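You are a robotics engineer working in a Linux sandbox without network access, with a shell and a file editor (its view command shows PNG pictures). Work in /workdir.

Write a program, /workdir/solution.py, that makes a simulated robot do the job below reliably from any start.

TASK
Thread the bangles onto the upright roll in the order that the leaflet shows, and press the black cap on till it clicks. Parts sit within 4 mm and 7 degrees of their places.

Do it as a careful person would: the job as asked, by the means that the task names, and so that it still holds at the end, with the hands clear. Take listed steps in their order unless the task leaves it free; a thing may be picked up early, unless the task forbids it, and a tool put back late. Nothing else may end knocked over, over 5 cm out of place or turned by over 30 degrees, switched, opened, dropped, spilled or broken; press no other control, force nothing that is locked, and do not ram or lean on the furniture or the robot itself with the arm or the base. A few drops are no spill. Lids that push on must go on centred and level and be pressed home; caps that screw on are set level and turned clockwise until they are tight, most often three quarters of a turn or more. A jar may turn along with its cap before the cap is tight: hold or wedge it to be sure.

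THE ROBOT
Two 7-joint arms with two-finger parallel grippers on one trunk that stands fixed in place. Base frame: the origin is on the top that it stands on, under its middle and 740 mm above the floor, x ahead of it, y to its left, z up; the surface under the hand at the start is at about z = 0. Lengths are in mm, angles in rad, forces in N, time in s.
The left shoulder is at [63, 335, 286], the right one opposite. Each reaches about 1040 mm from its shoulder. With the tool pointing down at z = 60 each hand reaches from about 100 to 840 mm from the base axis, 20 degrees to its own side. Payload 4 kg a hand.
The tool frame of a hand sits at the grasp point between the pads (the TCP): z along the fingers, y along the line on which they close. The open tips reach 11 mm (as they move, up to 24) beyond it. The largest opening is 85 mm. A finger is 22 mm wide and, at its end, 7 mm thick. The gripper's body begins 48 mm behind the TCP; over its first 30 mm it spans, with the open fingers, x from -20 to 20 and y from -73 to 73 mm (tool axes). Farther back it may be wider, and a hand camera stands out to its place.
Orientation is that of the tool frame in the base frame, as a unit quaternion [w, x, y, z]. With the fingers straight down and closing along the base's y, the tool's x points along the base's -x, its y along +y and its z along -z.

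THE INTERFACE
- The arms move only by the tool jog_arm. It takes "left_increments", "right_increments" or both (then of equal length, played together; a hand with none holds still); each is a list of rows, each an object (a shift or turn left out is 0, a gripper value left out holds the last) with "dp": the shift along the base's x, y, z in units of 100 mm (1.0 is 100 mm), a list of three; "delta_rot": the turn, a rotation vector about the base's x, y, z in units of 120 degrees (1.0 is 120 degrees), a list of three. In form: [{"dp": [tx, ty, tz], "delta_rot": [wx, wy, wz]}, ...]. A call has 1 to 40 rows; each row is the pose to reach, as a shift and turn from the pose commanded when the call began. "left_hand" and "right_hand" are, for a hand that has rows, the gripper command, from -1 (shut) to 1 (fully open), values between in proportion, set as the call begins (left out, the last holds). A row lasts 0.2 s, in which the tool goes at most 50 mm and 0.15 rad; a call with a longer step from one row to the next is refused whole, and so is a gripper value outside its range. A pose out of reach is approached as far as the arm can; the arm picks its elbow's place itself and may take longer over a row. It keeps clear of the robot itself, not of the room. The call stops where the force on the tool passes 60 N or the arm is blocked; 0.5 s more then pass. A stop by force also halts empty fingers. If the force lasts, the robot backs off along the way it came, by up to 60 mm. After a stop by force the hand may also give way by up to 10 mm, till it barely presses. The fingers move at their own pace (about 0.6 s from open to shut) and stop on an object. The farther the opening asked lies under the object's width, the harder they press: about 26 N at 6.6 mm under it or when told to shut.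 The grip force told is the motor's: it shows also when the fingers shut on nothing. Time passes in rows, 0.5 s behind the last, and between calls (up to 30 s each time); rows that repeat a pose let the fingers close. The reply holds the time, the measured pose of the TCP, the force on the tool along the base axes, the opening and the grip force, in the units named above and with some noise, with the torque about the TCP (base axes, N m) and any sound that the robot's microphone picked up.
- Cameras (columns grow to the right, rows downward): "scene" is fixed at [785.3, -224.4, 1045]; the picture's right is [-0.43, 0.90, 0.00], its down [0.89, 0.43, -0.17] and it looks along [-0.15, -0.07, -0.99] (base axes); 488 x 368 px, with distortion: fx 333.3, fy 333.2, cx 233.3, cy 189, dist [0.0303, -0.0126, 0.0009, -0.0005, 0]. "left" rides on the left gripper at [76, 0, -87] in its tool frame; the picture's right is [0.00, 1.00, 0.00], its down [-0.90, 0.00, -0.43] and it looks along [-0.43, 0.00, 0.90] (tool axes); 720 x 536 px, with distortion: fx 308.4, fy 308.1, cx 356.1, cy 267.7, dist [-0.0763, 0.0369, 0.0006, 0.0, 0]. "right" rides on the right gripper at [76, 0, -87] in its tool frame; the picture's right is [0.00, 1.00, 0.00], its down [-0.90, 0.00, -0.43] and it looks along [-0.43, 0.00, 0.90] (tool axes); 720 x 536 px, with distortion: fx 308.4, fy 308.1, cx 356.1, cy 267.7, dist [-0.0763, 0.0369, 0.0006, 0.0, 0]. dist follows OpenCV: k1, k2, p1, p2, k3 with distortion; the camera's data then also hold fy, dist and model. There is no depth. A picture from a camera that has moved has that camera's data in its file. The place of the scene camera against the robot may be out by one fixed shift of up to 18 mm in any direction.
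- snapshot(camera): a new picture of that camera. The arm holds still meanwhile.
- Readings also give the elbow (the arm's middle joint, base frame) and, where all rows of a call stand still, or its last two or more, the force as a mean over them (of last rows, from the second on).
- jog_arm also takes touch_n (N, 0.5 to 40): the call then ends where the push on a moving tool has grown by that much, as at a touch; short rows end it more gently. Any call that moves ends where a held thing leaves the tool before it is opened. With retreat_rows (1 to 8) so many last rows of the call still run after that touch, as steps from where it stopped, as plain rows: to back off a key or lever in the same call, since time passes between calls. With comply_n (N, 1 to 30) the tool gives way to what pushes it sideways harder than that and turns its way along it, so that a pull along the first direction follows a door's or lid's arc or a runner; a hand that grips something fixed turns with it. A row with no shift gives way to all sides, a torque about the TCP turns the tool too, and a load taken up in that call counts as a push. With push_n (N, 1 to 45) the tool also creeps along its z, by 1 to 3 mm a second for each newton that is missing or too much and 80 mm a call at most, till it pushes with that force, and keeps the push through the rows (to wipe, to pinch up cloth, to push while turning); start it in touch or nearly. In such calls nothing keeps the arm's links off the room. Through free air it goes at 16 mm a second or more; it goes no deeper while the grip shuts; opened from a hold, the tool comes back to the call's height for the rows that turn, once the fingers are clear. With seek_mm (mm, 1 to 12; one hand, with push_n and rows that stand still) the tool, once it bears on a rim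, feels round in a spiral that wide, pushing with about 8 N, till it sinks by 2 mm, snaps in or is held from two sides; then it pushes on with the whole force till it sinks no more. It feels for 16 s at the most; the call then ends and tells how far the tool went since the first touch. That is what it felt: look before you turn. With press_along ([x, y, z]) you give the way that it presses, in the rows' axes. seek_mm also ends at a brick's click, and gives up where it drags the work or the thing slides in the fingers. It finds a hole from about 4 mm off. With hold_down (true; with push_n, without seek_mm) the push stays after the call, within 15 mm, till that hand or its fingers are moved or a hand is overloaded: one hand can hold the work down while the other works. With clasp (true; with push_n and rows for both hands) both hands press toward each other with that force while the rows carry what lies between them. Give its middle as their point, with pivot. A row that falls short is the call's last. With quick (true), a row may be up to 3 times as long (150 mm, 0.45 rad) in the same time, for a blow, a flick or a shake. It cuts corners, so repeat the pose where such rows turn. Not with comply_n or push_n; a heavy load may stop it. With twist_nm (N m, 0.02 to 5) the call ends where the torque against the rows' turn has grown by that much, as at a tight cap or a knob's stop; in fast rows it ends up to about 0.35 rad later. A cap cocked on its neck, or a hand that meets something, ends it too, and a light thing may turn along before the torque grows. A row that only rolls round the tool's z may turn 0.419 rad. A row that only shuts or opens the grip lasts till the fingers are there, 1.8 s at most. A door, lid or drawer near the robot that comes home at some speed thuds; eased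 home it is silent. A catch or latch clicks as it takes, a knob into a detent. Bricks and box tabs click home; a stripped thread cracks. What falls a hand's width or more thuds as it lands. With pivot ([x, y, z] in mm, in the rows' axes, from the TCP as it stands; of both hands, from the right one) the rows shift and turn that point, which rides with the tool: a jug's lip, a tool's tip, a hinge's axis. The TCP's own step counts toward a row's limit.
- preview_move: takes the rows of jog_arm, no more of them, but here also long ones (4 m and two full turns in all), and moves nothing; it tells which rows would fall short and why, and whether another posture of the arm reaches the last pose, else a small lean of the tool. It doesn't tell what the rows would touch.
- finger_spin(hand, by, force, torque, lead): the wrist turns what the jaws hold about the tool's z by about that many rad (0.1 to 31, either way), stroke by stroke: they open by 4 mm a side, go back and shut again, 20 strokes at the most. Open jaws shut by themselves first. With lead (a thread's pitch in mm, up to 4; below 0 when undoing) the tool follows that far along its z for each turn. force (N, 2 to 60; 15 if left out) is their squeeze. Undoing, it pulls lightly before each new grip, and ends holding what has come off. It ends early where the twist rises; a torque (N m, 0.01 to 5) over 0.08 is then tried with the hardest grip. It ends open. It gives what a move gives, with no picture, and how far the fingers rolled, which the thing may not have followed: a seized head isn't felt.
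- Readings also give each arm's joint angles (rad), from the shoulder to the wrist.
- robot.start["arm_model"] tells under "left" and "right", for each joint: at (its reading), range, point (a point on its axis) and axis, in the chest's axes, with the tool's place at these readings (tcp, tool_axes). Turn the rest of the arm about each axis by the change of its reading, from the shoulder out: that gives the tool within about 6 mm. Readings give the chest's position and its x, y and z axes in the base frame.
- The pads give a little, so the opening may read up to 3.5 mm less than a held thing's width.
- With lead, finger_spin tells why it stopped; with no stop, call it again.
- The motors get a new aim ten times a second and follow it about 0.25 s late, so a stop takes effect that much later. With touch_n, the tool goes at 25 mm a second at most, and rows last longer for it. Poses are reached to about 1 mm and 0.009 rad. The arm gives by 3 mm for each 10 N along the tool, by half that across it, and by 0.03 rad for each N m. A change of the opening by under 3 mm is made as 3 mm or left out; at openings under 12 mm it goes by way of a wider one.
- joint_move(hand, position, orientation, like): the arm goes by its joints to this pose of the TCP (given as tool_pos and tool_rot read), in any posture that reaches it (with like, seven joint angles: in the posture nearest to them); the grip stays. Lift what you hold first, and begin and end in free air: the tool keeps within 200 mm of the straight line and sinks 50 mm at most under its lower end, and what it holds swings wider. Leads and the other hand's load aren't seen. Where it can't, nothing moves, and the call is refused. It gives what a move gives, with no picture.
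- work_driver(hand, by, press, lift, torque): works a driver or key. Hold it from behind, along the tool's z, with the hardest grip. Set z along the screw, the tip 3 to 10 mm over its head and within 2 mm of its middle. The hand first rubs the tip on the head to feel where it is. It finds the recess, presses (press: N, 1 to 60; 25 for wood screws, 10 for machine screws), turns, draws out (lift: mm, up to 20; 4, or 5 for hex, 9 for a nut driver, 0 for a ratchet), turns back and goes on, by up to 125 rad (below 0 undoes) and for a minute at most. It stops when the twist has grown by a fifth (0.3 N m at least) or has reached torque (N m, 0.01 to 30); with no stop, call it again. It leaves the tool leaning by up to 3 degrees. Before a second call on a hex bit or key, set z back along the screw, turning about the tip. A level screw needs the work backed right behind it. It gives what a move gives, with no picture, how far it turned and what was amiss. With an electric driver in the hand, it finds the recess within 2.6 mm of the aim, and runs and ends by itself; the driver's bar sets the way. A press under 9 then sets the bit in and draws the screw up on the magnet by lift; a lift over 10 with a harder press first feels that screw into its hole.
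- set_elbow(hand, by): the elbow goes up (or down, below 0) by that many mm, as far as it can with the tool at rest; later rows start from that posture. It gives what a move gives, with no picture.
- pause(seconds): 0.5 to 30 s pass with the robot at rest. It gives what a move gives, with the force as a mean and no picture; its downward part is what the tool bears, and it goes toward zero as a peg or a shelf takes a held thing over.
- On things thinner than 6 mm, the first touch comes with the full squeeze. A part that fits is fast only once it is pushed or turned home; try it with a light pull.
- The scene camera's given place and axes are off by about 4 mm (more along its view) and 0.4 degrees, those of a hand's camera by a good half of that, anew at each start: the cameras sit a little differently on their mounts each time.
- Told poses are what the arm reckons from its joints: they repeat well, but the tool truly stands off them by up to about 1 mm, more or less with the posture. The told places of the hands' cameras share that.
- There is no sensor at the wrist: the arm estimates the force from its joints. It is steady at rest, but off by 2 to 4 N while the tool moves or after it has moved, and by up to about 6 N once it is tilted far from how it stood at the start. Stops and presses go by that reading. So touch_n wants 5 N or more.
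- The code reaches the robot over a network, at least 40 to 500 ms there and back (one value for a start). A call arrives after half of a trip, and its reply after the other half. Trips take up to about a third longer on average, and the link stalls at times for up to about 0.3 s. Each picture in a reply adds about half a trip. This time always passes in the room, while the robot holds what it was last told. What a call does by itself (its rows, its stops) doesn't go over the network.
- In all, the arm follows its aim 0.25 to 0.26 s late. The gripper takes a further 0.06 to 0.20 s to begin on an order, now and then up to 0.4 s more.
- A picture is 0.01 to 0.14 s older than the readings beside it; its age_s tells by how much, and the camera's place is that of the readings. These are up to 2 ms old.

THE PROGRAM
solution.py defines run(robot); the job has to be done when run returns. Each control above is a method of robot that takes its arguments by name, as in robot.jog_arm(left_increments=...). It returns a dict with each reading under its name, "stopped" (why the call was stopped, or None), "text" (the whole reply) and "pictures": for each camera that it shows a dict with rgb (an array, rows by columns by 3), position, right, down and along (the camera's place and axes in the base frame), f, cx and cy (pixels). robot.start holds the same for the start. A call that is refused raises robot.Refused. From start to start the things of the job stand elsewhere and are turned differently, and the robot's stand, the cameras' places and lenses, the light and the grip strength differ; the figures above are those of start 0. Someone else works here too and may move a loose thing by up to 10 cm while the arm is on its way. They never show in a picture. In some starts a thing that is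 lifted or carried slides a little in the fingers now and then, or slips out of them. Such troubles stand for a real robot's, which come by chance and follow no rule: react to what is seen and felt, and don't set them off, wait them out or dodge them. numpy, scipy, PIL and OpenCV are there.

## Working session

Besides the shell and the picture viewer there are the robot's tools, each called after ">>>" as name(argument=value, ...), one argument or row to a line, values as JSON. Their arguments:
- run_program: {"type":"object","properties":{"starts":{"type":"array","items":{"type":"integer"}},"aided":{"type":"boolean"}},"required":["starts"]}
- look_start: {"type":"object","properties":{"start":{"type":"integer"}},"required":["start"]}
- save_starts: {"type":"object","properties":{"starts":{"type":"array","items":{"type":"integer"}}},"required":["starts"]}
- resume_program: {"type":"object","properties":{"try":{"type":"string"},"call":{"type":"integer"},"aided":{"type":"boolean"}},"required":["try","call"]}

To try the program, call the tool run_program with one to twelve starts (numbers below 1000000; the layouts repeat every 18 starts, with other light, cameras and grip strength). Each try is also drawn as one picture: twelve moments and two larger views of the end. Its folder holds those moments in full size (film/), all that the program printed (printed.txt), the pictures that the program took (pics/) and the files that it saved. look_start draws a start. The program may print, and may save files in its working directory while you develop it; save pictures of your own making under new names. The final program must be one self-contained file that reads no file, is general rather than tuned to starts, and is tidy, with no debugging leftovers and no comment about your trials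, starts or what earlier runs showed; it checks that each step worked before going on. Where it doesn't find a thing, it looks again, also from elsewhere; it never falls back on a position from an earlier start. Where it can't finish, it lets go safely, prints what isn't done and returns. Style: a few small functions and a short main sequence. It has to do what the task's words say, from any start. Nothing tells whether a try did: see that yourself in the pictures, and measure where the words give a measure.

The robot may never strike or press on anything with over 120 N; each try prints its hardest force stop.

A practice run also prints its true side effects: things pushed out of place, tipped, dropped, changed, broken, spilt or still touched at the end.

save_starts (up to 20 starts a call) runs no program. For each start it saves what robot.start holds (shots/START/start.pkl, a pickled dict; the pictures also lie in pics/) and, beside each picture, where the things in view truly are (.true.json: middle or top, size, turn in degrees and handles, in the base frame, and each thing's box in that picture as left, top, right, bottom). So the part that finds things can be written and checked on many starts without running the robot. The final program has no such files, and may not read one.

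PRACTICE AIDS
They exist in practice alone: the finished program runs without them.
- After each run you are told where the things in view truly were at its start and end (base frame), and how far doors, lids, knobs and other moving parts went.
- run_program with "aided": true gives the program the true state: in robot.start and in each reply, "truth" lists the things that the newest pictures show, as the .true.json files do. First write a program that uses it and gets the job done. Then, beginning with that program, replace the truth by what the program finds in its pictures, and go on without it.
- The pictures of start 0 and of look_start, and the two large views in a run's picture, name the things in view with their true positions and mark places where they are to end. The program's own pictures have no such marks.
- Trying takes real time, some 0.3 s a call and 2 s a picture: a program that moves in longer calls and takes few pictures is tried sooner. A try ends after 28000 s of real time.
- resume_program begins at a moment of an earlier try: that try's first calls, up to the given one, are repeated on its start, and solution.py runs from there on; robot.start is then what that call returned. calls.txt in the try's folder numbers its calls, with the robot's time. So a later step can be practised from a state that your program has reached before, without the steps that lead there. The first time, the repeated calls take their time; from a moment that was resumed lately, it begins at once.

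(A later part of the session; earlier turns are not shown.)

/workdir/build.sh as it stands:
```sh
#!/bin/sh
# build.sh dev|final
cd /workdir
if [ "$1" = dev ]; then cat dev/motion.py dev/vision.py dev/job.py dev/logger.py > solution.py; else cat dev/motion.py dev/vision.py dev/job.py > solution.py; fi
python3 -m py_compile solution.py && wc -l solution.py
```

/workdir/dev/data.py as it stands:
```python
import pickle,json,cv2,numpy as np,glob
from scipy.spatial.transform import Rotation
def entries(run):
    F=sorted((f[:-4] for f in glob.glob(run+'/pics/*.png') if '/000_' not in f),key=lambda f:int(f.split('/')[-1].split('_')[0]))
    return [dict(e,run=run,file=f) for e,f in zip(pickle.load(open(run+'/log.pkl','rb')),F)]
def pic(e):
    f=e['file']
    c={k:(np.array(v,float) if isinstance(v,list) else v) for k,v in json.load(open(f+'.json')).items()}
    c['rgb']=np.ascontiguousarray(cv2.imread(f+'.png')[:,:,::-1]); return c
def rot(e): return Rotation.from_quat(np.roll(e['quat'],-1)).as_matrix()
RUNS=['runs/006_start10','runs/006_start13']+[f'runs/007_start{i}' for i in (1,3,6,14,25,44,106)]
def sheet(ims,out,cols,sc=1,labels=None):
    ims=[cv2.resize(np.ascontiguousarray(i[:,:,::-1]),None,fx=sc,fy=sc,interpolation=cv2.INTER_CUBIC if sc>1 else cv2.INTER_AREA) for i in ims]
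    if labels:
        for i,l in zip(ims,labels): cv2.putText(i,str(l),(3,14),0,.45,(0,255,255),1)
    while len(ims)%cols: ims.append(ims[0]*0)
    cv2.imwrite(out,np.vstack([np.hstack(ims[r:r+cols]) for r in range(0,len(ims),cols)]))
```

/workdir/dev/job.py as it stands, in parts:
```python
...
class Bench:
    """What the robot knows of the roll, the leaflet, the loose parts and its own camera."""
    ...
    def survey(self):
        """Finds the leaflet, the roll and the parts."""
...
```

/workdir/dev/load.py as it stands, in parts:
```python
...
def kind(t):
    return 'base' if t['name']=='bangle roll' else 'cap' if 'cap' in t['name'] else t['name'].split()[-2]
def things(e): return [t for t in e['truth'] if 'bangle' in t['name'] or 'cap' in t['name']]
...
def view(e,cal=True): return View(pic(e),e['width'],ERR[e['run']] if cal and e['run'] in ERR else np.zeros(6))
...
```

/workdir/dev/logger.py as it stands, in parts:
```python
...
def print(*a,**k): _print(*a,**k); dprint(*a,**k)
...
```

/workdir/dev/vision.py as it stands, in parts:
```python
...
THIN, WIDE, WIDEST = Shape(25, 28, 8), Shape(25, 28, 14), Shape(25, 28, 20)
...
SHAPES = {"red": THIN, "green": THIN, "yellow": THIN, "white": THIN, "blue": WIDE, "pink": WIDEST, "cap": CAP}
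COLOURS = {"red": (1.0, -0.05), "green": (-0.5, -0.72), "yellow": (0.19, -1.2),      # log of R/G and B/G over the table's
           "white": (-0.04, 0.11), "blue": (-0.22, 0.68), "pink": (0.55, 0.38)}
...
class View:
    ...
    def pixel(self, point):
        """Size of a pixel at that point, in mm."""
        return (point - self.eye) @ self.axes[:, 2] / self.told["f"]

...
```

```bash
cd /workdir; ls -t dev | head -40; ls runs | tail -20; diff <(cat dev/solution_good3.py) solution.py; ls /tmp/*.py
```

```text
h_far.py
job.py
vision.py
motion.py
solution_good3.py
h_slip.py
solution_good2.py
rep.py
t_replay.py
logger.py
h_cap.py
job_before_refactor.py
t_lean.py
solution_good1.py
h_drop.py
t_leaf.py
t_leafdata.py
plot.py
t_col.py
t_survey.py
load.py
t_det2.py
t_det.py
err.pkl
t_fit.py
vision_reg.py
t_hand.py
vision_old.py
t_geo.py
data.py
e4.py
t_plan.py
e3.py
e2.py
cam.py
mont.py
e1.py
base.py
022_start1023
022_start1024
022_start1025
023_start12345
023_start23456
023_start34567
023_start45678
023_start5003
023_start56789
023_start654321
023_start67891
023_start7121
023_start78904
023_start89012
023_start90136
024_start78904
025_start78904
026_start78904
027_start27
027_start78904
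62c62
<     """Least distance from hand and forearm to the obstacles; very low if the pose is out of reach."""
---
>     """Least distance from hand, forearm and upper arm to the obstacles; very low if the pose is out of reach."""
66,67c66,68
<     centres = np.vstack([pose.pos + HAND[:, :3] @ axes(pose.head, pose.tilt).T, np.linspace(*joints, 5)])
<     return (obstacles.query(centres)[0] - np.r_[HAND[:, 3], [56.0] * 5]).min()
---
>     hand = pose.pos + HAND[:, :3] @ axes(pose.head, pose.tilt).T
>     centres = np.vstack([hand, np.linspace(*joints, 5), np.linspace(joints[1], SHOULDER, 9)[1:-1]])
>     return (obstacles.query(centres)[0] - np.r_[HAND[:, 3], [56.0] * 5, [88.0] * 7]).min()
361c362,363
<     votes = -pure[0] * np.log1p(misfit) - 2 * ((heights == THIN.height) & (shape != THIN))
---
>     trust = pure[0] if slant[widest[0]] > 0.22 else 0           # along its axis a bangle shows only its rim
>     votes = -trust * np.log1p(misfit) - 2 * ((heights == THIN.height) & (shape != THIN))
497c499,500
<     (560, -650, -50, 10), (700, -620, -20, 30), (780, -480, 0, 35), (620, -330, 0, 5), (420, -120, 60, 15), (360, -300, 0, -15))]
---
>     (560, -650, -50, 10), (700, -620, -20, 30), (780, -480, 0, 35), (620, -330, 0, 5), (420, -120, 60, 15),
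>     (360, -300, 0, -15))]
616a620,626
>     def settle(self, part, kind):
>         """Looks at a part from elsewhere for as long as it is unclear whether it is of that kind."""
>         def clear():
>             return part not in self.parts or abs(part.doubt(kind)) > DOUBT
>         if not clear():
>             self.seek(part.top, lambda view: self.note(view) and clear())
> 
780a791
>     bench.settle(part, kind)
/tmp/a.py
/tmp/b.py
/tmp/c.py
/tmp/c1.py
/tmp/c2.py
/tmp/c3.py
/tmp/c4.py
/tmp/c5.py
/tmp/c6.py
/tmp/c7.py
/tmp/c8.py
/tmp/e.py
/tmp/f1.py
/tmp/h1.py
/tmp/h2.py
/tmp/h3.py
/tmp/h4.py
/tmp/h5.py
/tmp/job_v2.py
/tmp/l.py
/tmp/l1.py
/tmp/l2.py
/tmp/l3.py
/tmp/l4.py
/tmp/l5.py
/tmp/m.py
/tmp/p1.py
/tmp/s1.py
/tmp/s2.py
/tmp/u.py
```

```bash
cd /workdir; cat dev/t_replay.py; cat dev/load.py; cat dev/logger.py; ls -t /tmp/*.py | head -5; cat $(ls -t /tmp/*.py | head -1); nproc
```

```text
# replays the pictures of dev runs through Bench.note and lists weak or wrong kinds, leaning and upturned alarms at the low looks
exec(open('dev/load.py').read())
import glob
for run in sorted(sum((glob.glob(f'runs/{n}_*') for n in sys.argv[1].split(',')),[]))[int(sys.argv[2])::2]:
    E=entries(run); b=Bench(None); it=iter(E); b.look=lambda pose: view(next(it),False); b.survey(); out=[]
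    T={tuple(t['centre']):t for e in E[:6] for t in things(e) if kind(t)!='base'}.values()
    for p in b.parts:
        t=min(T,key=lambda t:np.linalg.norm((t['centre']-p.top)[:2])); d=np.linalg.norm((t['centre']-p.top)[:2])
        if d>6 or p.doubt(kind(t))>0: out.append((min(SHAPES,key=p.doubt),kind(t) if d<15 else 'FP',round(d),round(float(p.doubt(kind(t))),1)))
    M=[];A=[];D=[];G=[];TT=[];RE=[]
    for e in E:
        if not e['truth']: continue
        low=e['tag'].startswith(('close_in','hover','dlow')) and e['pos'][2]<120
        if e['tag'].startswith(('close_in','hover','dlow','dhigh','dropped','slanting')):
            v=View(pic(e),e['width'],b.error); seen=b.note(v)
            G+=[(e['file'][-9:-6],p.top.round().tolist()) for p in seen if min(np.linalg.norm((p.top-t['centre'])[:2]) for t in things(e) or [dict(centre=(0,0,0))])>15]
            RE+=[np.linalg.norm((b.roll-t['centre'])[:2]) for t in things(e) if kind(t)=='base' and e['tag'].startswith('slanting')]
            if low:
                t=min(things(e),key=lambda t:np.linalg.norm(np.array(t['centre'])-e['pos'])); P=[p for p in seen if np.linalg.norm((p.top-t['centre'])[:2])<(10 if t['tilt']%180<3 else 30)]
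                if np.linalg.norm((np.array(t['centre'])-e['pos'])[:2])>40: continue
                M.append((round(float(-P[0].doubt(kind(t))),1) if P else -99,kind(t)))
                if P:
                    lie=P[0].lie; t0=time.time(); l=leaning_near(v,lie) if lie.shape.bore else upturned_near(v,lie); TT.append(time.time()-t0)
                    if l or 3<t['tilt']<177: A.append((kind(t),t['tilt'],l if not isinstance(l,Fit) else round(float(min(np.linalg.norm((l.top+l.foot)/2-t['centre']) for t in things(e))),1)))
                    else: D.append(np.linalg.norm((lie.top-t['centre'])[:2]))
    print(run[5:],len(T),out,sorted(M)[:2],'alarm',A,'ghost',G[:4],len(G),f"err {max(D,default=0):.1f} roll {max(RE,default=0):.1f} t {max(TT,default=0):.1f}",flush=True)
import sys;sys.path.insert(0,'dev')
from data import *
import os,time
exec(open('dev/motion.py').read()+open('dev/vision.py').read()+open('dev/job.py').read())
np.set_printoptions(precision=2,suppress=True,linewidth=200)
def kind(t):
    return 'base' if t['name']=='bangle roll' else 'cap' if 'cap' in t['name'] else t['name'].split()[-2]
def things(e): return [t for t in e['truth'] if 'bangle' in t['name'] or 'cap' in t['name']]
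def shape_of(k): return BASE if k=='base' else SHAPES[k]
def ring(top,r): return top+r*flat(AROUND)
ERR=pickle.load(open('dev/err.pkl','rb'))
def view(e,cal=True): return View(pic(e),e['width'],ERR[e['run']] if cal and e['run'] in ERR else np.zeros(6))
def true_stand(E):
    lf=[t for e in E for t in e['truth'] if t['name']=='leaflet'][0]; y=np.radians(lf['yaw'])
    return np.r_[lf['centre'][:2]+99.5*flat(y-np.pi/2)[:2],y]


# ---- dev only
import pickle, sys, functools, time as _time
np.set_printoptions(precision=1, suppress=True, linewidth=220)
_print=print; _f=open('dev.txt','w')
def dprint(*a,**k): _print(*a,**k,file=_f,flush=True)
def print(*a,**k): _print(*a,**k); dprint(*a,**k)
class Spy:
    def __init__(s,robot):
        s.r=robot; s.start=robot.start; s.Refused=robot.Refused; s.log=[]; s.n=0; s.pics=0; s.now=robot.start; s.truth=robot.start.get('truth')
    def __getattr__(s,name):
        def call(**kw):
            r=getattr(s.r,name)(**kw); s.n+=1
            if name=='snapshot':
                f=sys._getframe(2); tag=[]
                while f and len(tag)<3:
                    if f.f_code.co_name not in('w','<listcomp>'): tag.append(f.f_code.co_name)
                    f=f.f_back
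                s.truth=r.get('truth'); s.pics+=1
                s.log.append(dict(n=s.n,tag=' '.join(tag),cam=kw['camera'],truth=s.truth,pos=s.now['right_tool_pos'],quat=s.now['right_tool_rot'],width=s.now['right_width'],kind=STATE.get('kind'),error=STATE['bench'].error if 'bench' in STATE else None))
                dprint(f"  #{s.n} PIC {s.pics}",*tag)
            elif 'time' in r:
                s.now=r
                x=[l[:130] for l in r['text'].split('\n') if not l.startswith(('left_','right_','chest','time','right joints allow','left joints allow'))]
                dprint(f"  #{s.n} {name[:5]} t{r['time']}",np.array(r['right_tool_pos']),'F',np.array(r['right_force']),'w',r['right_width'],*(['!!']+x if x else []))
            return r
        return call
    def save(s): pickle.dump(s.log,open('log.pkl','wb'))
STATE={}
def _short(x):
    if isinstance(x,Fit): return f"Fit({x.top} n{100*x.normal} s{x.score:.2f})"
    if isinstance(x,Pose): return f"Pose({x.pos} h{np.degrees(x.head):.0f} t{np.degrees(x.tilt):.0f})"
    if isinstance(x,Part): return f"{min(SHAPES,key=x.doubt)}{x.top[:2].round()}m{-np.sort(x.votes-x.votes.max())[-2]:.1f}"
    if isinstance(x,list): return '['+' '.join(map(_short,x))+']'
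    if isinstance(x,(View,Bench,Arm)): return ''
    return str(x)
def _truth(name,near):
    T=[t for t in STATE['R'].truth or [] if name in t['name']]
    if T:
        t=min(T,key=lambda t:np.linalg.norm(np.array(t['centre'])-near)); return np.array(t['centre']),t['tilt']
def _trace(f,extra=None):
    @functools.wraps(f)
    def w(*a,**k):
        if isinstance(a[0],Bench): STATE['bench']=a[0]
        if f.__name__=='put_on': STATE['kind']=a[1]; dprint('=====',a[1])
        r=f(*a,**k); x=''
        if extra and STATE['R'].truth:
            try: x=extra(r,*a)
            except Exception as e: x=repr(e)
        dprint(f.__name__,'->',_short(r),x if x is not None else '')
        return r
    return w
def _x_roll(r,b,*a):
    t=_truth('bangle roll',b.roll); return f"roll {b.roll[:2]} err {(b.roll-t[0])[:2]}" if t else f"roll {b.roll[:2]} (not in truth)"
def _x_hand(r,b,v,h):
    k=STATE['kind']; c,tilt=_truth(k,b.arm.pose.pos); c=b.arm.rot.T@(c-b.arm.pose.pos); return f"true mid {c} tilt {tilt}"+(f" err {r.top-r.normal*(7 if k=='cap' else SHAPES[k].height/2)-c}" if r else '')
def _x_lie(r,v,p):
    p=r if isinstance(r,Fit) else p
    c,tilt=_truth('cap' if p.shape in (CAP,CUP) else 'bangle',p.top); return f"err {((p.top+p.foot)/2-c)} tilt {tilt}"
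for _n,_x in dict(find_leaflet=None,read_leaflet=None,leaning_near=_x_lie,upturned_near=_x_lie,lay_flat=None,turn_over=None,pick=None,in_hand=_x_hand,set_down=None,lower=None,stack_top=None,is_on=None,put_on=None,press_cap=None).items():
    if _n in globals(): globals()[_n]=_trace(globals()[_n],_x)
for _n,_x in dict(note=None,note_roll=_x_roll,find=None,find_roll=None,calibrate=lambda r,b:b.error).items():
    if hasattr(Bench,_n): setattr(Bench,_n,_trace(getattr(Bench,_n),_x))
_run=run
def run(robot):
    R=STATE['R']=Spy(robot)
    try: _run(R)
    except Exception:
        import traceback; print(traceback.format_exc()[-900:])
    finally: R.save()
/tmp/c.py
/tmp/u.py
/tmp/l3.py
/tmp/l2.py
/tmp/l.py
exec(open('dev/load.py').read())
import glob
O=[]
for run in sorted(sum((glob.glob(f'runs/{n}_*') for n in ('009','010','016','017','020','024')),[])):
    for e in entries(run):
        if not e['truth'] or not e['tag'].startswith(('close_in','hover')): continue
        T=[t for t in things(e) if kind(t) in COLOURS and t['tilt']%180<2 and t['centre'][2]<=SHAPES[kind(t)].height/2+1]
        if not T: continue
        v=View(pic(e),e['width'],e['error'] if e.get('error') is not None else np.zeros(6))
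        for t in sorted(T,key=lambda t:np.linalg.norm((np.array(t['centre'])-e['pos'])[:2]))[:1]:
            if np.linalg.norm((np.array(t['centre'])-e['pos'])[:2])>45: continue
            k=kind(t); f=fit([v],SHAPES[k],np.array([*t['centre'][:2],SHAPES[k].height]),(1.5,1.5,0)); vo=colour_votes(v,f); i=list(SHAPES).index(k)
            out=spokes(UP); edge=f.top+np.where((v.eye-f.top)@out.T>28,28,25)[:,None]*out; sl=np.sort(abs(np.sum(unit(v.eye-edge)*out,-1)))[-10]
            O.append((sl,v.pixel(f.top),vo[i]-np.delete(vo,i).max(),i))
np.save('/tmp/c.npy',O)
2
```

```bash
cd /workdir; cat > /tmp/sv.py <<'E'
src=open('dev/load.py').read().replace("exec(open('dev/motion.py').read()+open('dev/vision.py').read()+open('dev/job.py').read())",
 "exec((open('dev/motion.py').read()+open('dev/vision.py').read()+open('dev/job.py').read()).replace('    trust = pure[0] if slant[widest[0]] > 0.22 else 0','    LAST[:]=[slant[widest[0]],view.pixel(top)];trust = pure[0]'))")
LAST=[0,0]
exec(src)
import glob
O=[]
_cv=colour_votes
runs=sorted(sum((glob.glob(f'runs/{n}_*') for n in ('009','010','016','017','020','024','027')),[]))[int(sys.argv[1])::2]
for run in runs:
    E=entries(run)
    if not E or not E[0]['truth']: continue
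    T=list({tuple(t['centre']):t for e in E[:6] for t in things(e) if kind(t) in COLOURS}.values())
    def colour_votes(v,p,beside=40):
        r=_cv(v,p,beside)
        if p.shape.bore:
            t=min(T,key=lambda t:np.linalg.norm((t['centre']-p.top)[:2]))
            if np.linalg.norm((t['centre']-p.top)[:2])<12:
                i=list(SHAPES).index(kind(t)); O.append((run,tuple(t['centre']),i,*LAST,r.copy(),p.shape!=THIN))
        return r
    b=Bench(None); it=iter(E); b.look=lambda pose: view(next(it),False)
    try: b.survey()
    except Exception as e: print(run,repr(e))
pickle.dump(O,open(f'/tmp/sv{sys.argv[1]}.pkl','wb'))
E
(timeout 550 python /tmp/sv.py 0 2>&1 | tail -3 & timeout 550 python /tmp/sv.py 1 2>&1 | tail -3; wait)
cat > /tmp/sv2.py <<'E'
import pickle,numpy as np,collections
O=pickle.load(open('/tmp/sv0.pkl','rb'))+pickle.load(open('/tmp/sv1.pkl','rb'))
print(len(O))
sl=np.array([o[3] for o in O]); m=np.array([o[5][o[2]]-np.delete(o[5],o[2]).max() for o in O])
for a,b in zip([0,.1,.15,.18,.2,.22,.26,.3,.4,.5],[.1,.15,.18,.2,.22,.26,.3,.4,.5,1]):
    k=(sl>=a)&(sl<b); print(a,b,k.sum(),np.percentile(m[k],[0,5,50,95]).round(2) if k.any() else '')
H=np.array([8,8,8,8,14,20])
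for cut in (0,.18,.2,.22):
    P={}
    for run,c,i,s,px,r,wide in O:
        if s<=cut: r=np.r_[-2.*((H==8)&wide),-9]
        v=P.get((run,c,i),np.zeros(7)); P[run,c,i]=np.maximum(v-v.max(),-2)+r
    d=np.array([np.delete(v,k[2]).max()-v[k[2]] for k,v in P.items()])
    print(cut,len(d),(d>-1.2).sum(),(d>0).sum(),(d>1.2).sum(),np.sort(d)[-6:].round(2))
E
python /tmp/sv2.py
```

```text
1623
0 0.1 17 [-0.02 -0.02 -0.    0.  ]
0.1 0.15 54 [-1.94 -0.17  0.02  0.14]
0.15 0.18 40 [-0.21 -0.19 -0.    0.16]
0.18 0.2 54 [-2.03 -0.28 -0.01  0.27]
0.2 0.22 49 [-0.38 -0.29  0.06  0.28]
0.22 0.26 100 [-0.63 -0.41  0.09  0.39]
0.26 0.3 125 [-1.54 -0.46  0.22  0.76]
0.3 0.4 405 [-1.12 -0.42  0.4   1.25]
0.4 0.5 356 [-1.16 -0.34  0.87  1.79]
0.5 1 423 [-2.92  0.18  1.41  3.26]
0 403 64 15 4 [0.83 0.99 1.26 1.38 1.52 1.57]
0.18 403 64 15 4 [0.84 0.99 1.26 1.38 1.52 1.58]
0.2 403 64 15 4 [0.84 0.99 1.26 1.38 1.52 1.58]
0.22 403 64 15 4 [0.84 0.99 1.26 1.38 1.52 1.58]
```

```bash
cd /workdir; ./build.sh final; python -c "import ast;ast.parse(open('solution.py').read())"; cp solution.py dev/solution_good4.py; wc -l solution.py; grep -c "dev only" solution.py
```

```text
916 solution.py
916 solution.py
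0
```

>>> run_program(
  starts=[2007,3016,4002,6007,8010,9002,11002,13003,15006,17007,19006,21005],
)

```text
start 2007: the program ran to its end; ended at 612 s after 283 calls; force stops 0; side effects: none; picture: runs/028_start2007/film.png
truly, at the start (base frame, mm): bangle roll middle [597.0, -421.0, 81.0], turned 135.0 degrees; wide blue bangle middle [485.0, -217.0, 7.0], turned -4.0 degrees; red bangle middle [817.0, -360.0, 4.0], turned 105.0 degrees; green bangle middle [899.0, -450.0, 4.0], turned -9.0 degrees; yellow bangle middle [531.0, -307.0, 4.0], turned 130.0 degrees; white bangle middle [477.0, -377.0, 4.0], turned 24.0 degrees; red bangle middle [721.0, -317.0, 4.0], turned -4.0 degrees; wide pink bangle middle [332.0, -242.0, 10.0], turned -97.0 degrees; red bangle middle [620.0, -719.0, 4.0], turned -38.0 degrees; white bangle middle [384.0, -338.0, 4.0], turned 75.0 degrees; yellow bangle middle [514.0, -517.0, 4.0], turned -139.0 degrees; green bangle middle [604.0, -230.0, 4.0], turned 148.0 degrees; red bangle middle [411.0, -431.0, 4.0], turned -137.0 degrees; wide blue bangle middle [750.0, -464.0, 7.0], turned 26.0 degrees; black roll cap middle [657.0, -608.0, 7.0], turned -26.0 degrees; leaflet middle [334.0, -567.0, 133.0], turned 134.0 degrees
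truly, at the end (base frame, mm): bangle roll middle [597.0, -421.0, 81.0], turned 135.0 degrees; wide blue bangle middle [598.0, -421.0, 140.0], turned -29.0 degrees; red bangle middle [597.0, -422.0, 38.0], turned 92.0 degrees; green bangle middle [597.0, -420.0, 46.0], turned -10.0 degrees; yellow bangle middle [597.0, -420.0, 113.0], turned 114.0 degrees; white bangle middle [598.0, -420.0, 62.0], turned 1.0 degrees; red bangle middle [598.0, -421.0, 69.0], turned -21.0 degrees; wide pink bangle middle [598.0, -421.0, 83.0], turned -126.0 degrees; red bangle middle [598.0, -421.0, 129.0], turned -6.0 degrees; white bangle middle [598.0, -421.0, 105.0], turned 69.0 degrees; yellow bangle middle [596.0, -421.0, 54.0], turned -128.0 degrees; green bangle middle [597.0, -420.0, 121.0], turned 130.0 degrees; red bangle middle [597.0, -421.0, 97.0], turned -131.0 degrees; wide blue bangle middle [597.0, -421.0, 27.0], turned 19.0 degrees; black roll cap middle [597.0, -421.0, 158.0], turned -10.0 degrees; leaflet middle [334.0, -567.0, 133.0], turned 134.0 degrees
truly, parts that move: air knob turns from 0 (shut) to 90 (open) degrees: 0 at the start, 0 to 0 on the way, 0 at the end
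A part slipped out of the fingers.
The red part is not on the roll; it is taken up again.
Done: the bangles are on in the leaflet's order, and the cap has clicked.

start 3016: the program ran to its end; ended at 634 s after 298 calls; force stops 0; side effects: none; picture: runs/028_start3016/film.png
truly, at the start (base frame, mm): bangle roll middle [597.0, -422.0, 81.0], turned 135.0 degrees; wide blue bangle middle [433.0, -245.0, 7.0], turned -175.0 degrees; red bangle middle [739.0, -503.0, 4.0], turned -43.0 degrees; green bangle middle [955.0, -514.0, 4.0], turned -145.0 degrees; yellow bangle middle [648.0, -274.0, 4.0], turned 128.0 degrees; white bangle middle [420.0, -415.0, 4.0], turned -121.0 degrees; red bangle middle [758.0, -383.0, 4.0], turned 135.0 degrees; wide pink bangle middle [527.0, -203.0, 10.0], turned 52.0 degrees; red bangle middle [534.0, -538.0, 4.0], turned -104.0 degrees; white bangle middle [345.0, -294.0, 4.0], turned -73.0 degrees; yellow bangle middle [750.0, -633.0, 4.0], turned -22.0 degrees; green bangle middle [443.0, -119.0, 4.0], turned -131.0 degrees; red bangle middle [518.0, -326.0, 4.0], turned -124.0 degrees; wide blue bangle middle [841.0, -447.0, 7.0], turned 122.0 degrees; black roll cap middle [636.0, -600.0, 7.0], turned -38.0 degrees; leaflet middle [343.0, -575.0, 133.0], turned 134.0 degrees
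truly, at the end (base frame, mm): bangle roll middle [597.0, -422.0, 81.0], turned 135.0 degrees; wide blue bangle middle [597.0, -422.0, 140.0], turned 161.0 degrees; red bangle middle [597.0, -422.0, 129.0], turned -39.0 degrees; yellow bangle middle [597.0, -422.0, 54.0], turned 115.0 degrees; white bangle middle [598.0, -423.0, 62.0], turned -117.0 degrees; red bangle middle [597.0, -422.0, 97.0], turned 130.0 degrees; wide pink bangle middle [598.0, -422.0, 83.0], turned 53.0 degrees; red bangle middle [597.0, -423.0, 38.0], turned -86.0 degrees; white bangle middle [596.0, -422.0, 105.0], turned -89.0 degrees; yellow bangle middle [597.0, -422.0, 113.0], turned -9.0 degrees; green bangle middle [597.0, -422.0, 121.0], turned -170.0 degrees; red bangle middle [598.0, -422.0, 69.0], turned -133.0 degrees; wide blue bangle middle [596.0, -423.0, 27.0], turned 116.0 degrees; black roll cap middle [597.0, -422.0, 158.0], turned -22.0 degrees; leaflet middle [343.0, -575.0, 133.0], turned 134.0 degrees
truly, parts that move: air knob turns from 0 (shut) to 90 (open) degrees: 0 at the start, 0 to 0 on the way, 0 at the end
A part slipped out of the fingers.
The pink part is not on the roll; it is taken up again.
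Done: the bangles are on in the leaflet's order, and the cap has clicked.

start 4002: the program ran to its end; ended at 639 s after 272 calls; force stops 0; side effects: none; picture: runs/028_start4002/film.png
truly, at the start (base frame, mm): bangle roll middle [626.0, -439.0, 81.0], turned 117.0 degrees; wide blue bangle middle [557.0, -150.0, 7.0], turned 9.0 degrees; red bangle middle [771.0, -344.0, 4.0], turned 31.0 degrees; green bangle middle [879.0, -456.0, 4.0], turned -180.0 degrees; yellow bangle middle [583.0, -253.0, 4.0], turned -138.0 degrees; white bangle middle [414.0, -363.0, 4.0], turned 62.0 degrees; red bangle middle [549.0, -554.0, 4.0], turned 52.0 degrees; wide pink bangle middle [451.0, -179.0, 10.0], turned -100.0 degrees; red bangle middle [679.0, -621.0, 4.0], turned 46.0 degrees; white bangle middle [321.0, -189.0, 4.0], turned -47.0 degrees; yellow bangle middle [562.0, -780.0, 4.0], turned 12.0 degrees; green bangle middle [716.0, -257.0, 4.0], turned 167.0 degrees; red bangle middle [534.0, -314.0, 4.0], turned -134.0 degrees; wide blue bangle middle [798.0, -670.0, 7.0], turned 7.0 degrees; black roll cap middle [803.0, -526.0, 7.0], turned -74.0 degrees; leaflet middle [349.0, -589.0, 133.0], turned 136.0 degrees
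truly, at the end (base frame, mm): bangle roll middle [626.0, -439.0, 81.0], turned 117.0 degrees; wide blue bangle middle [626.0, -439.0, 27.0], turned -22.0 degrees; red bangle middle [625.0, -439.0, 38.0], turned 25.0 degrees; green bangle middle [625.0, -438.0, 46.0], turned -179.0 degrees; yellow bangle middle [625.0, -438.0, 54.0], turned -156.0 degrees; white bangle middle [626.0, -438.0, 62.0], turned 56.0 degrees; red bangle middle [626.0, -439.0, 129.0], turned 67.0 degrees; wide pink bangle middle [626.0, -439.0, 83.0], turned -136.0 degrees; red bangle middle [626.0, -439.0, 69.0], turned 61.0 degrees; white bangle middle [626.0, -439.0, 105.0], turned -87.0 degrees; yellow bangle middle [627.0, -438.0, 113.0], turned 45.0 degrees; green bangle middle [627.0, -438.0, 121.0], turned 151.0 degrees; red bangle middle [627.0, -438.0, 97.0], turned -147.0 degrees; wide blue bangle middle [626.0, -438.0, 140.0], turned 23.0 degrees; black roll cap middle [626.0, -439.0, 158.0], turned -70.0 degrees; leaflet middle [349.0, -589.0, 133.0], turned 136.0 degrees
truly, parts that move: air knob turns from 0 (shut) to 90 (open) degrees: 0 at the start, 0 to 0 on the way, 0 at the end
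Done: the bangles are on in the leaflet's order, and the cap has clicked.

start 6007: the program ran to its end; ended at 601 s after 301 calls; force stops 0; side effects: none; picture: runs/028_start6007/film.png
truly, at the start (base frame, mm): bangle roll middle [569.0, -392.0, 81.0], turned 142.0 degrees; wide blue bangle middle [464.0, -289.0, 7.0], turned -154.0 degrees; red bangle middle [744.0, -447.0, 4.0], turned -133.0 degrees; green bangle middle [848.0, -528.0, 4.0], turned 13.0 degrees; yellow bangle middle [637.0, -190.0, 4.0], turned -12.0 degrees; white bangle middle [344.0, -343.0, 4.0], turned -157.0 degrees; red bangle middle [619.0, -613.0, 4.0], turned 95.0 degrees; wide pink bangle middle [699.0, -335.0, 10.0], turned -21.0 degrees; red bangle middle [701.0, -687.0, 4.0], turned -133.0 degrees; white bangle middle [525.0, -541.0, 4.0], turned 4.0 degrees; yellow bangle middle [747.0, -615.0, 4.0], turned 125.0 degrees; green bangle middle [417.0, -416.0, 4.0], turned -138.0 degrees; red bangle middle [478.0, -88.0, 4.0], turned -128.0 degrees; wide blue bangle middle [616.0, -771.0, 7.0], turned 49.0 degrees; black roll cap middle [693.0, -545.0, 7.0], turned -17.0 degrees; yellow hose plug middle [413.0, 14.0, 7.0], turned -135.0 degrees
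truly, at the end (base frame, mm): bangle roll middle [569.0, -392.0, 81.0], turned 142.0 degrees; wide blue bangle middle [570.0, -392.0, 140.0], turned -167.0 degrees; red bangle middle [570.0, -391.0, 129.0], turned -130.0 degrees; green bangle middle [569.0, -393.0, 46.0], turned 16.0 degrees; yellow bangle middle [569.0, -391.0, 113.0], turned -33.0 degrees; white bangle middle [569.0, -391.0, 62.0], turned -161.0 degrees; red bangle middle [569.0, -392.0, 38.0], turned 114.0 degrees; wide pink bangle middle [569.0, -392.0, 83.0], turned 4.0 degrees; red bangle middle [569.0, -391.0, 97.0], turned -109.0 degrees; white bangle middle [569.0, -392.0, 105.0], turned 25.0 degrees; yellow bangle middle [570.0, -392.0, 54.0], turned 137.0 degrees; green bangle middle [570.0, -392.0, 121.0], turned -131.0 degrees; red bangle middle [570.0, -392.0, 69.0], turned -166.0 degrees; wide blue bangle middle [569.0, -391.0, 27.0], turned 81.0 degrees; black roll cap middle [569.0, -392.0, 158.0], turned -5.0 degrees; leaflet middle [357.0, -611.0, 133.0], turned 138.0 degrees
truly, parts that move: air knob turns from 0 (shut) to 90 (open) degrees: 0 at the start, 0 to 0 on the way, 0 at the end
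A part slipped out of the fingers.
The green part is not on the roll; it is taken up again.
A part slipped out of the fingers.
The pink part is not on the roll; it is taken up again.
Done: the bangles are on in the leaflet's order, and the cap has clicked.

start 8010: the program ran to its end; ended at 544 s after 273 calls; force stops 0; side effects: none; picture: runs/028_start8010/film.png
truly, at the start (base frame, mm): bangle roll middle [579.0, -409.0, 81.0], turned 135.0 degrees; wide blue bangle middle [504.0, -181.0, 7.0], turned -62.0 degrees; red bangle middle [683.0, -544.0, 4.0], turned 17.0 degrees; green bangle middle [859.0, -444.0, 4.0], turned -58.0 degrees; yellow bangle middle [426.0, -469.0, 4.0], turned 18.0 degrees; white bangle middle [770.0, -375.0, 4.0], turned 26.0 degrees; red bangle middle [730.0, -469.0, 4.0], turned -35.0 degrees; wide pink bangle middle [435.0, -287.0, 10.0], turned -55.0 degrees; red bangle middle [673.0, -720.0, 4.0], turned 5.0 degrees; white bangle middle [362.0, -377.0, 4.0], turned 172.0 degrees; yellow bangle middle [749.0, -636.0, 4.0], turned -157.0 degrees; green bangle middle [665.0, -320.0, 4.0], turned 141.0 degrees; red bangle middle [556.0, -105.0, 4.0], turned -177.0 degrees; wide blue bangle middle [630.0, -615.0, 7.0], turned -42.0 degrees; black roll cap middle [538.0, -564.0, 7.0], turned -155.0 degrees; leaflet middle [370.0, -644.0, 133.0], turned 134.0 degrees
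truly, at the end (base frame, mm): bangle roll middle [579.0, -409.0, 81.0], turned 135.0 degrees; wide blue bangle middle [579.0, -409.0, 27.0], turned -84.0 degrees; red bangle middle [580.0, -409.0, 129.0], turned 27.0 degrees; green bangle middle [579.0, -408.0, 121.0], turned -59.0 degrees; yellow bangle middle [579.0, -409.0, 54.0], turned 26.0 degrees; white bangle middle [579.0, -409.0, 62.0], turned 24.0 degrees; red bangle middle [580.0, -409.0, 97.0], turned -32.0 degrees; wide pink bangle middle [580.0, -409.0, 83.0], turned -68.0 degrees; red bangle middle [579.0, -408.0, 69.0], turned 28.0 degrees; white bangle middle [579.0, -408.0, 105.0], turned 173.0 degrees; yellow bangle middle [579.0, -408.0, 113.0], turned -141.0 degrees; green bangle middle [579.0, -408.0, 46.0], turned 135.0 degrees; red bangle middle [578.0, -409.0, 38.0], turned 151.0 degrees; wide blue bangle middle [580.0, -409.0, 140.0], turned -23.0 degrees; black roll cap middle [579.0, -409.0, 158.0], turned -138.0 degrees; leaflet middle [370.0, -644.0, 133.0], turned 134.0 degrees
truly, parts that move: air knob turns from 0 (shut) to 90 (open) degrees: 0 at the start, 0 to 0 on the way, 0 at the end
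Done: the bangles are on in the leaflet's order, and the cap has clicked.

start 9002: the program ran to its end; ended at 624 s after 279 calls; force stops 0; side effects: none; picture: runs/028_start9002/film.png
truly, at the start (base frame, mm): bangle roll middle [612.0, -418.0, 81.0], turned 140.0 degrees; wide blue bangle middle [751.0, -333.0, 7.0], turned 8.0 degrees; red bangle middle [719.0, -244.0, 4.0], turned 52.0 degrees; green bangle middle [857.0, -398.0, 4.0], turned 66.0 degrees; yellow bangle middle [634.0, -172.0, 4.0], turned 95.0 degrees; white bangle middle [580.0, -276.0, 4.0], turned 40.0 degrees; red bangle middle [836.0, -590.0, 4.0], turned 147.0 degrees; wide pink bangle middle [498.0, -312.0, 10.0], turned -166.0 degrees; red bangle middle [629.0, -589.0, 4.0], turned 131.0 degrees; white bangle middle [453.0, -461.0, 4.0], turned 139.0 degrees; yellow bangle middle [526.0, -510.0, 4.0], turned 116.0 degrees; green bangle middle [440.0, -187.0, 4.0], turned -91.0 degrees; red bangle middle [369.0, -344.0, 4.0], turned -13.0 degrees; wide blue bangle middle [699.0, -635.0, 7.0], turned -153.0 degrees; black roll cap middle [745.0, -513.0, 7.0], turned -84.0 degrees; leaflet middle [338.0, -605.0, 133.0], turned 130.0 degrees
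truly, at the end (base frame, mm): bangle roll middle [612.0, -419.0, 81.0], turned 140.0 degrees; wide blue bangle middle [613.0, -419.0, 140.0], turned -10.0 degrees; red bangle middle [613.0, -418.0, 129.0], turned 30.0 degrees; yellow bangle middle [612.0, -419.0, 113.0], turned 71.0 degrees; white bangle middle [612.0, -418.0, 105.0], turned 25.0 degrees; red bangle middle [612.0, -419.0, 38.0], turned 158.0 degrees; wide pink bangle middle [613.0, -419.0, 83.0], turned -177.0 degrees; red bangle middle [613.0, -419.0, 97.0], turned 146.0 degrees; white bangle middle [612.0, -419.0, 62.0], turned 148.0 degrees; yellow bangle middle [613.0, -419.0, 54.0], turned 129.0 degrees; green bangle middle [612.0, -418.0, 121.0], turned -122.0 degrees; red bangle middle [613.0, -419.0, 69.0], turned -20.0 degrees; wide blue bangle middle [612.0, -418.0, 27.0], turned -135.0 degrees; black roll cap middle [612.0, -419.0, 158.0], turned -78.0 degrees; leaflet middle [338.0, -605.0, 133.0], turned 130.0 degrees
truly, parts that move: air knob turns from 0 (shut) to 90 (open) degrees: 0 at the start, 0 to 0 on the way, 0 at the end
Done: the bangles are on in the leaflet's order, and the cap has clicked.

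start 11002: the program ran to its end; ended at 681 s after 323 calls; force stops 0; side effects: none; picture: runs/028_start11002/film.png
truly, at the start (base frame, mm): bangle roll middle [620.0, -406.0, 81.0], turned 135.0 degrees; wide blue bangle middle [290.0, -240.0, 7.0], turned -142.0 degrees; red bangle middle [766.0, -381.0, 4.0], turned 127.0 degrees; green bangle middle [777.0, -666.0, 4.0], turned -27.0 degrees; yellow bangle middle [535.0, -258.0, 4.0], turned 21.0 degrees; white bangle middle [494.0, -359.0, 4.0], turned 24.0 degrees; red bangle middle [662.0, -537.0, 4.0], turned 156.0 degrees; wide pink bangle middle [552.0, -117.0, 10.0], turned -164.0 degrees; red bangle middle [655.0, -735.0, 4.0], turned -52.0 degrees; white bangle middle [328.0, -386.0, 4.0], turned 102.0 degrees; yellow bangle middle [765.0, -509.0, 4.0], turned 174.0 degrees; green bangle middle [385.0, -132.0, 4.0], turned -46.0 degrees; red bangle middle [479.0, -476.0, 4.0], turned 161.0 degrees; wide blue bangle middle [559.0, -611.0, 7.0], turned 5.0 degrees; black roll cap middle [711.0, -277.0, 7.0], turned -30.0 degrees; leaflet middle [415.0, -703.0, 133.0], turned 134.0 degrees
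truly, at the end (base frame, mm): bangle roll middle [620.0, -406.0, 81.0], turned 135.0 degrees; wide blue bangle middle [621.0, -406.0, 140.0], turned -176.0 degrees; red bangle middle [620.0, -406.0, 69.0], turned 120.0 degrees; green bangle middle [620.0, -406.0, 121.0], turned -10.0 degrees; yellow bangle middle [620.0, -407.0, 54.0], turned 4.0 degrees; white bangle middle [620.0, -405.0, 62.0], turned 8.0 degrees; red bangle middle [620.0, -406.0, 97.0], turned 166.0 degrees; wide pink bangle middle [619.0, -406.0, 83.0], turned 26.0 degrees; red bangle middle [621.0, -406.0, 129.0], turned -44.0 degrees; white bangle middle [620.0, -406.0, 105.0], turned 164.0 degrees; yellow bangle middle [621.0, -405.0, 113.0], turned -173.0 degrees; green bangle middle [621.0, -406.0, 46.0], turned -87.0 degrees; red bangle middle [620.0, -405.0, 38.0], turned 173.0 degrees; wide blue bangle middle [620.0, -406.0, 27.0], turned 26.0 degrees; black roll cap middle [620.0, -406.0, 158.0], turned -41.0 degrees; leaflet middle [415.0, -703.0, 133.0], turned 134.0 degrees
truly, parts that move: air knob turns from 0 (shut) to 90 (open) degrees: 0 at the start, 0 to 0 on the way, 0 at the end
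A part slipped out of the fingers.
The blue part is not on the roll; it is taken up again.
A part slipped out of the fingers.
The pink part is not on the roll; it is taken up again.
A part slipped out of the fingers.
The white part is not on the roll; it is taken up again.
Done: the bangles are on in the leaflet's order, and the cap has clicked.

start 13003: the program ran to its end; ended at 599 s after 283 calls; force stops 0; side effects: none; picture: runs/028_start13003/film.png
truly, at the start (base frame, mm): bangle roll middle [586.0, -414.0, 81.0], turned 134.0 degrees; wide blue bangle middle [496.0, -306.0, 7.0], turned 2.0 degrees; red bangle middle [828.0, -440.0, 4.0], turned -33.0 degrees; green bangle middle [921.0, -491.0, 4.0], turned 14.0 degrees; yellow bangle middle [588.0, -137.0, 4.0], turned -149.0 degrees; white bangle middle [472.0, -162.0, 4.0], turned -132.0 degrees; red bangle middle [707.0, -315.0, 4.0], turned -117.0 degrees; wide pink bangle middle [612.0, -273.0, 10.0], turned 30.0 degrees; red bangle middle [653.0, -658.0, 4.0], turned 177.0 degrees; white bangle middle [436.0, -371.0, 4.0], turned -141.0 degrees; yellow bangle middle [707.0, -485.0, 4.0], turned 120.0 degrees; green bangle middle [372.0, -317.0, 4.0], turned 147.0 degrees; red bangle middle [471.0, -483.0, 4.0], turned -128.0 degrees; wide blue bangle middle [575.0, -602.0, 7.0], turned -140.0 degrees; black roll cap middle [814.0, -575.0, 7.0], turned -20.0 degrees; leaflet middle [407.0, -647.0, 133.0], turned 133.0 degrees
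truly, at the end (base frame, mm): bangle roll middle [586.0, -414.0, 81.0], turned 134.0 degrees; wide blue bangle middle [587.0, -413.0, 140.0], turned -11.0 degrees; red bangle middle [585.0, -414.0, 38.0], turned -35.0 degrees; green bangle middle [586.0, -414.0, 46.0], turned 16.0 degrees; yellow bangle middle [587.0, -414.0, 113.0], turned -178.0 degrees; white bangle middle [586.0, -414.0, 62.0], turned -164.0 degrees; red bangle middle [587.0, -414.0, 97.0], turned -128.0 degrees; wide pink bangle middle [586.0, -413.0, 83.0], turned 14.0 degrees; red bangle middle [587.0, -412.0, 129.0], turned -163.0 degrees; white bangle middle [587.0, -414.0, 105.0], turned 180.0 degrees; yellow bangle middle [585.0, -414.0, 54.0], turned 122.0 degrees; green bangle middle [587.0, -414.0, 121.0], turned 137.0 degrees; red bangle middle [586.0, -413.0, 69.0], turned -117.0 degrees; wide blue bangle middle [587.0, -413.0, 27.0], turned -120.0 degrees; black roll cap middle [586.0, -414.0, 158.0], turned -10.0 degrees; leaflet middle [407.0, -647.0, 133.0], turned 133.0 degrees
truly, parts that move: air knob turns from 0 (shut) to 90 (open) degrees: 0 at the start, 0 to 0 on the way, 0 at the end
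Done: the bangles are on in the leaflet's order, and the cap has clicked.

start 15006: the program ran to its end; ended at 623 s after 280 calls; force stops 0; side effects: none; picture: runs/028_start15006/film.png
truly, at the start (base frame, mm): bangle roll middle [602.0, -418.0, 81.0], turned 60.0 degrees; wide blue bangle middle [558.0, -260.0, 7.0], turned -45.0 degrees; red bangle middle [776.0, -340.0, 4.0], turned 98.0 degrees; green bangle middle [713.0, -543.0, 4.0], turned 173.0 degrees; yellow bangle middle [645.0, -213.0, 4.0], turned -20.0 degrees; white bangle middle [704.0, -289.0, 4.0], turned -39.0 degrees; red bangle middle [855.0, -439.0, 4.0], turned 120.0 degrees; wide pink bangle middle [436.0, -474.0, 10.0], turned -13.0 degrees; red bangle middle [756.0, -457.0, 4.0], turned 49.0 degrees; white bangle middle [348.0, -308.0, 4.0], turned 71.0 degrees; yellow bangle middle [785.0, -611.0, 4.0], turned -97.0 degrees; green bangle middle [537.0, -140.0, 4.0], turned 57.0 degrees; red bangle middle [495.0, -351.0, 4.0], turned 44.0 degrees; wide blue bangle middle [639.0, -638.0, 7.0], turned 25.0 degrees; black roll cap middle [524.0, -521.0, 7.0], turned 153.0 degrees; leaflet middle [338.0, -600.0, 133.0], turned 135.0 degrees
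truly, at the end (base frame, mm): bangle roll middle [603.0, -418.0, 81.0], turned 60.0 degrees; wide blue bangle middle [603.0, -419.0, 27.0], turned -66.0 degrees; red bangle middle [603.0, -419.0, 69.0], turned 93.0 degrees; green bangle middle [604.0, -419.0, 121.0], turned -178.0 degrees; yellow bangle middle [603.0, -418.0, 54.0], turned -43.0 degrees; white bangle middle [603.0, -419.0, 62.0], turned -50.0 degrees; red bangle middle [603.0, -418.0, 38.0], turned 113.0 degrees; wide pink bangle middle [604.0, -418.0, 83.0], turned 0.0 degrees; red bangle middle [604.0, -418.0, 97.0], turned 47.0 degrees; white bangle middle [603.0, -418.0, 105.0], turned 53.0 degrees; yellow bangle middle [603.0, -418.0, 113.0], turned -86.0 degrees; green bangle middle [603.0, -418.0, 46.0], turned 24.0 degrees; red bangle middle [604.0, -418.0, 129.0], turned 26.0 degrees; wide blue bangle middle [603.0, -418.0, 140.0], turned 48.0 degrees; black roll cap middle [603.0, -418.0, 158.0], turned 165.0 degrees; leaflet middle [338.0, -600.0, 133.0], turned 135.0 degrees
truly, parts that move: air knob turns from 0 (shut) to 90 (open) degrees: 0 at the start, 0 to 0 on the way, 0 at the end
Done: the bangles are on in the leaflet's order, and the cap has clicked.

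start 17007: the program ran to its end; ended at 682 s after 273 calls; force stops 0; side effects: none; picture: runs/028_start17007/film.png
truly, at the start (base frame, mm): bangle roll middle [597.0, -422.0, 81.0], turned 135.0 degrees; wide blue bangle middle [398.0, -235.0, 7.0], turned -14.0 degrees; red bangle middle [733.0, -453.0, 4.0], turned -114.0 degrees; green bangle middle [787.0, -369.0, 4.0], turned -7.0 degrees; yellow bangle middle [649.0, -238.0, 4.0], turned -139.0 degrees; white bangle middle [531.0, -125.0, 4.0], turned 75.0 degrees; red bangle middle [686.0, -326.0, 4.0], turned -105.0 degrees; wide pink bangle middle [440.0, -322.0, 10.0], turned 133.0 degrees; red bangle middle [668.0, -593.0, 4.0], turned 173.0 degrees; white bangle middle [336.0, -304.0, 4.0], turned -101.0 degrees; yellow bangle middle [851.0, -466.0, 4.0], turned 2.0 degrees; green bangle middle [469.0, -504.0, 4.0], turned 42.0 degrees; red bangle middle [558.0, -305.0, 4.0], turned 34.0 degrees; wide blue bangle middle [545.0, -552.0, 7.0], turned -142.0 degrees; black roll cap middle [792.0, -558.0, 7.0], turned -65.0 degrees; leaflet middle [317.0, -594.0, 133.0], turned 133.0 degrees
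truly, at the end (base frame, mm): bangle roll middle [597.0, -422.0, 81.0], turned 135.0 degrees; wide blue bangle middle [596.0, -423.0, 27.0], turned -41.0 degrees; red bangle middle [596.0, -423.0, 38.0], turned -108.0 degrees; green bangle middle [598.0, -421.0, 46.0], turned -22.0 degrees; yellow bangle middle [597.0, -422.0, 113.0], turned -156.0 degrees; white bangle middle [598.0, -423.0, 105.0], turned 44.0 degrees; red bangle middle [597.0, -423.0, 97.0], turned -114.0 degrees; wide pink bangle middle [598.0, -422.0, 83.0], turned 120.0 degrees; red bangle middle [597.0, -422.0, 129.0], turned -174.0 degrees; white bangle middle [596.0, -422.0, 62.0], turned -113.0 degrees; yellow bangle middle [597.0, -421.0, 54.0], turned 8.0 degrees; green bangle middle [598.0, -422.0, 121.0], turned 55.0 degrees; red bangle middle [598.0, -422.0, 69.0], turned 24.0 degrees; wide blue bangle middle [598.0, -422.0, 140.0], turned -129.0 degrees; black roll cap middle [597.0, -422.0, 158.0], turned -57.0 degrees; leaflet middle [317.0, -594.0, 133.0], turned 133.0 degrees
truly, parts that move: air knob turns from 0 (shut) to 90 (open) degrees: 0 at the start, 0 to 0 on the way, 0 at the end
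Done: the bangles are on in the leaflet's order, and the cap has clicked.

start 19006: the program ran to its end; ended at 576 s after 278 calls; force stops 0; side effects: none; picture: runs/028_start19006/film.png
truly, at the start (base frame, mm): bangle roll middle [600.0, -424.0, 81.0], turned 136.0 degrees; wide blue bangle middle [484.0, -339.0, 7.0], turned -81.0 degrees; red bangle middle [635.0, -289.0, 4.0], turned 34.0 degrees; green bangle middle [604.0, -591.0, 4.0], turned 30.0 degrees; yellow bangle middle [399.0, -393.0, 4.0], turned 120.0 degrees; white bangle middle [287.0, -319.0, 4.0], turned -174.0 degrees; red bangle middle [719.0, -354.0, 4.0], turned -4.0 degrees; wide pink bangle middle [463.0, -48.0, 10.0], turned -113.0 degrees; red bangle middle [736.0, -600.0, 4.0], turned -122.0 degrees; white bangle middle [324.0, -178.0, 4.0], turned -108.0 degrees; yellow bangle middle [748.0, -472.0, 4.0], turned 146.0 degrees; green bangle middle [446.0, -217.0, 4.0], turned -38.0 degrees; red bangle middle [511.0, -557.0, 4.0], turned 17.0 degrees; wide blue bangle middle [671.0, -527.0, 7.0], turned -7.0 degrees; black roll cap middle [885.0, -521.0, 7.0], turned -20.0 degrees; leaflet middle [416.0, -689.0, 133.0], turned 132.0 degrees
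truly, at the end (base frame, mm): bangle roll middle [600.0, -424.0, 81.0], turned 136.0 degrees; wide blue bangle middle [600.0, -425.0, 27.0], turned -85.0 degrees; red bangle middle [600.0, -425.0, 69.0], turned 24.0 degrees; green bangle middle [601.0, -424.0, 46.0], turned 47.0 degrees; yellow bangle middle [601.0, -424.0, 54.0], turned 114.0 degrees; white bangle middle [600.0, -423.0, 62.0], turned 174.0 degrees; red bangle middle [600.0, -425.0, 38.0], turned -15.0 degrees; wide pink bangle middle [601.0, -425.0, 83.0], turned -156.0 degrees; red bangle middle [600.0, -424.0, 97.0], turned -110.0 degrees; white bangle middle [600.0, -425.0, 105.0], turned -149.0 degrees; yellow bangle middle [600.0, -424.0, 113.0], turned 147.0 degrees; green bangle middle [600.0, -424.0, 121.0], turned -66.0 degrees; red bangle middle [601.0, -424.0, 129.0], turned 25.0 degrees; wide blue bangle middle [601.0, -424.0, 140.0], turned 1.0 degrees; black roll cap middle [600.0, -424.0, 158.0], turned -18.0 degrees; leaflet middle [416.0, -689.0, 133.0], turned 132.0 degrees
truly, parts that move: air knob turns from 0 (shut) to 90 (open) degrees: 0 at the start, 0 to 0 on the way, 0 at the end
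Done: the bangles are on in the leaflet's order, and the cap has clicked.

start 21005: the program ran to its end; ended at 623 s after 273 calls; force stops 0; side effects: none; picture: runs/028_start21005/film.png
truly, at the start (base frame, mm): bangle roll middle [605.0, -424.0, 81.0], turned 135.0 degrees; wide blue bangle middle [512.0, -151.0, 7.0], turned 151.0 degrees; red bangle middle [766.0, -296.0, 4.0], turned -40.0 degrees; green bangle middle [897.0, -473.0, 4.0], turned -74.0 degrees; yellow bangle middle [501.0, -310.0, 4.0], turned 169.0 degrees; white bangle middle [689.0, -347.0, 4.0], turned 38.0 degrees; red bangle middle [551.0, -570.0, 4.0], turned 6.0 degrees; wide pink bangle middle [416.0, -108.0, 10.0], turned 17.0 degrees; red bangle middle [645.0, -746.0, 4.0], turned -154.0 degrees; white bangle middle [376.0, -243.0, 4.0], turned 66.0 degrees; yellow bangle middle [668.0, -542.0, 4.0], turned -3.0 degrees; green bangle middle [632.0, -216.0, 4.0], turned 92.0 degrees; red bangle middle [447.0, -455.0, 4.0], turned 79.0 degrees; wide blue bangle middle [765.0, -437.0, 7.0], turned 172.0 degrees; black roll cap middle [811.0, -541.0, 7.0], turned 5.0 degrees; yellow hose plug middle [414.0, 15.0, 7.0], turned -135.0 degrees
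truly, at the end (base frame, mm): bangle roll middle [605.0, -424.0, 81.0], turned 134.0 degrees; wide blue bangle middle [605.0, -423.0, 27.0], turned 115.0 degrees; red bangle middle [606.0, -424.0, 38.0], turned -50.0 degrees; green bangle middle [606.0, -423.0, 46.0], turned -70.0 degrees; yellow bangle middle [606.0, -423.0, 54.0], turned 161.0 degrees; white bangle middle [606.0, -423.0, 62.0], turned 26.0 degrees; red bangle middle [606.0, -423.0, 97.0], turned 24.0 degrees; wide pink bangle middle [606.0, -424.0, 83.0], turned -23.0 degrees; red bangle middle [606.0, -423.0, 129.0], turned -129.0 degrees; white bangle middle [606.0, -424.0, 105.0], turned 41.0 degrees; yellow bangle middle [606.0, -423.0, 113.0], turned 6.0 degrees; green bangle middle [606.0, -424.0, 121.0], turned 70.0 degrees; red bangle middle [606.0, -423.0, 69.0], turned 90.0 degrees; wide blue bangle middle [606.0, -424.0, 140.0], turned 170.0 degrees; black roll cap middle [605.0, -424.0, 158.0], turned 12.0 degrees; leaflet middle [355.0, -630.0, 133.0], turned 143.0 degrees
truly, parts that move: air knob turns from 0 (shut) to 90 (open) degrees: 0 at the start, 0 to 0 on the way, 0 at the end
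Done: the bangles are on in the leaflet's order, and the cap has clicked.
```

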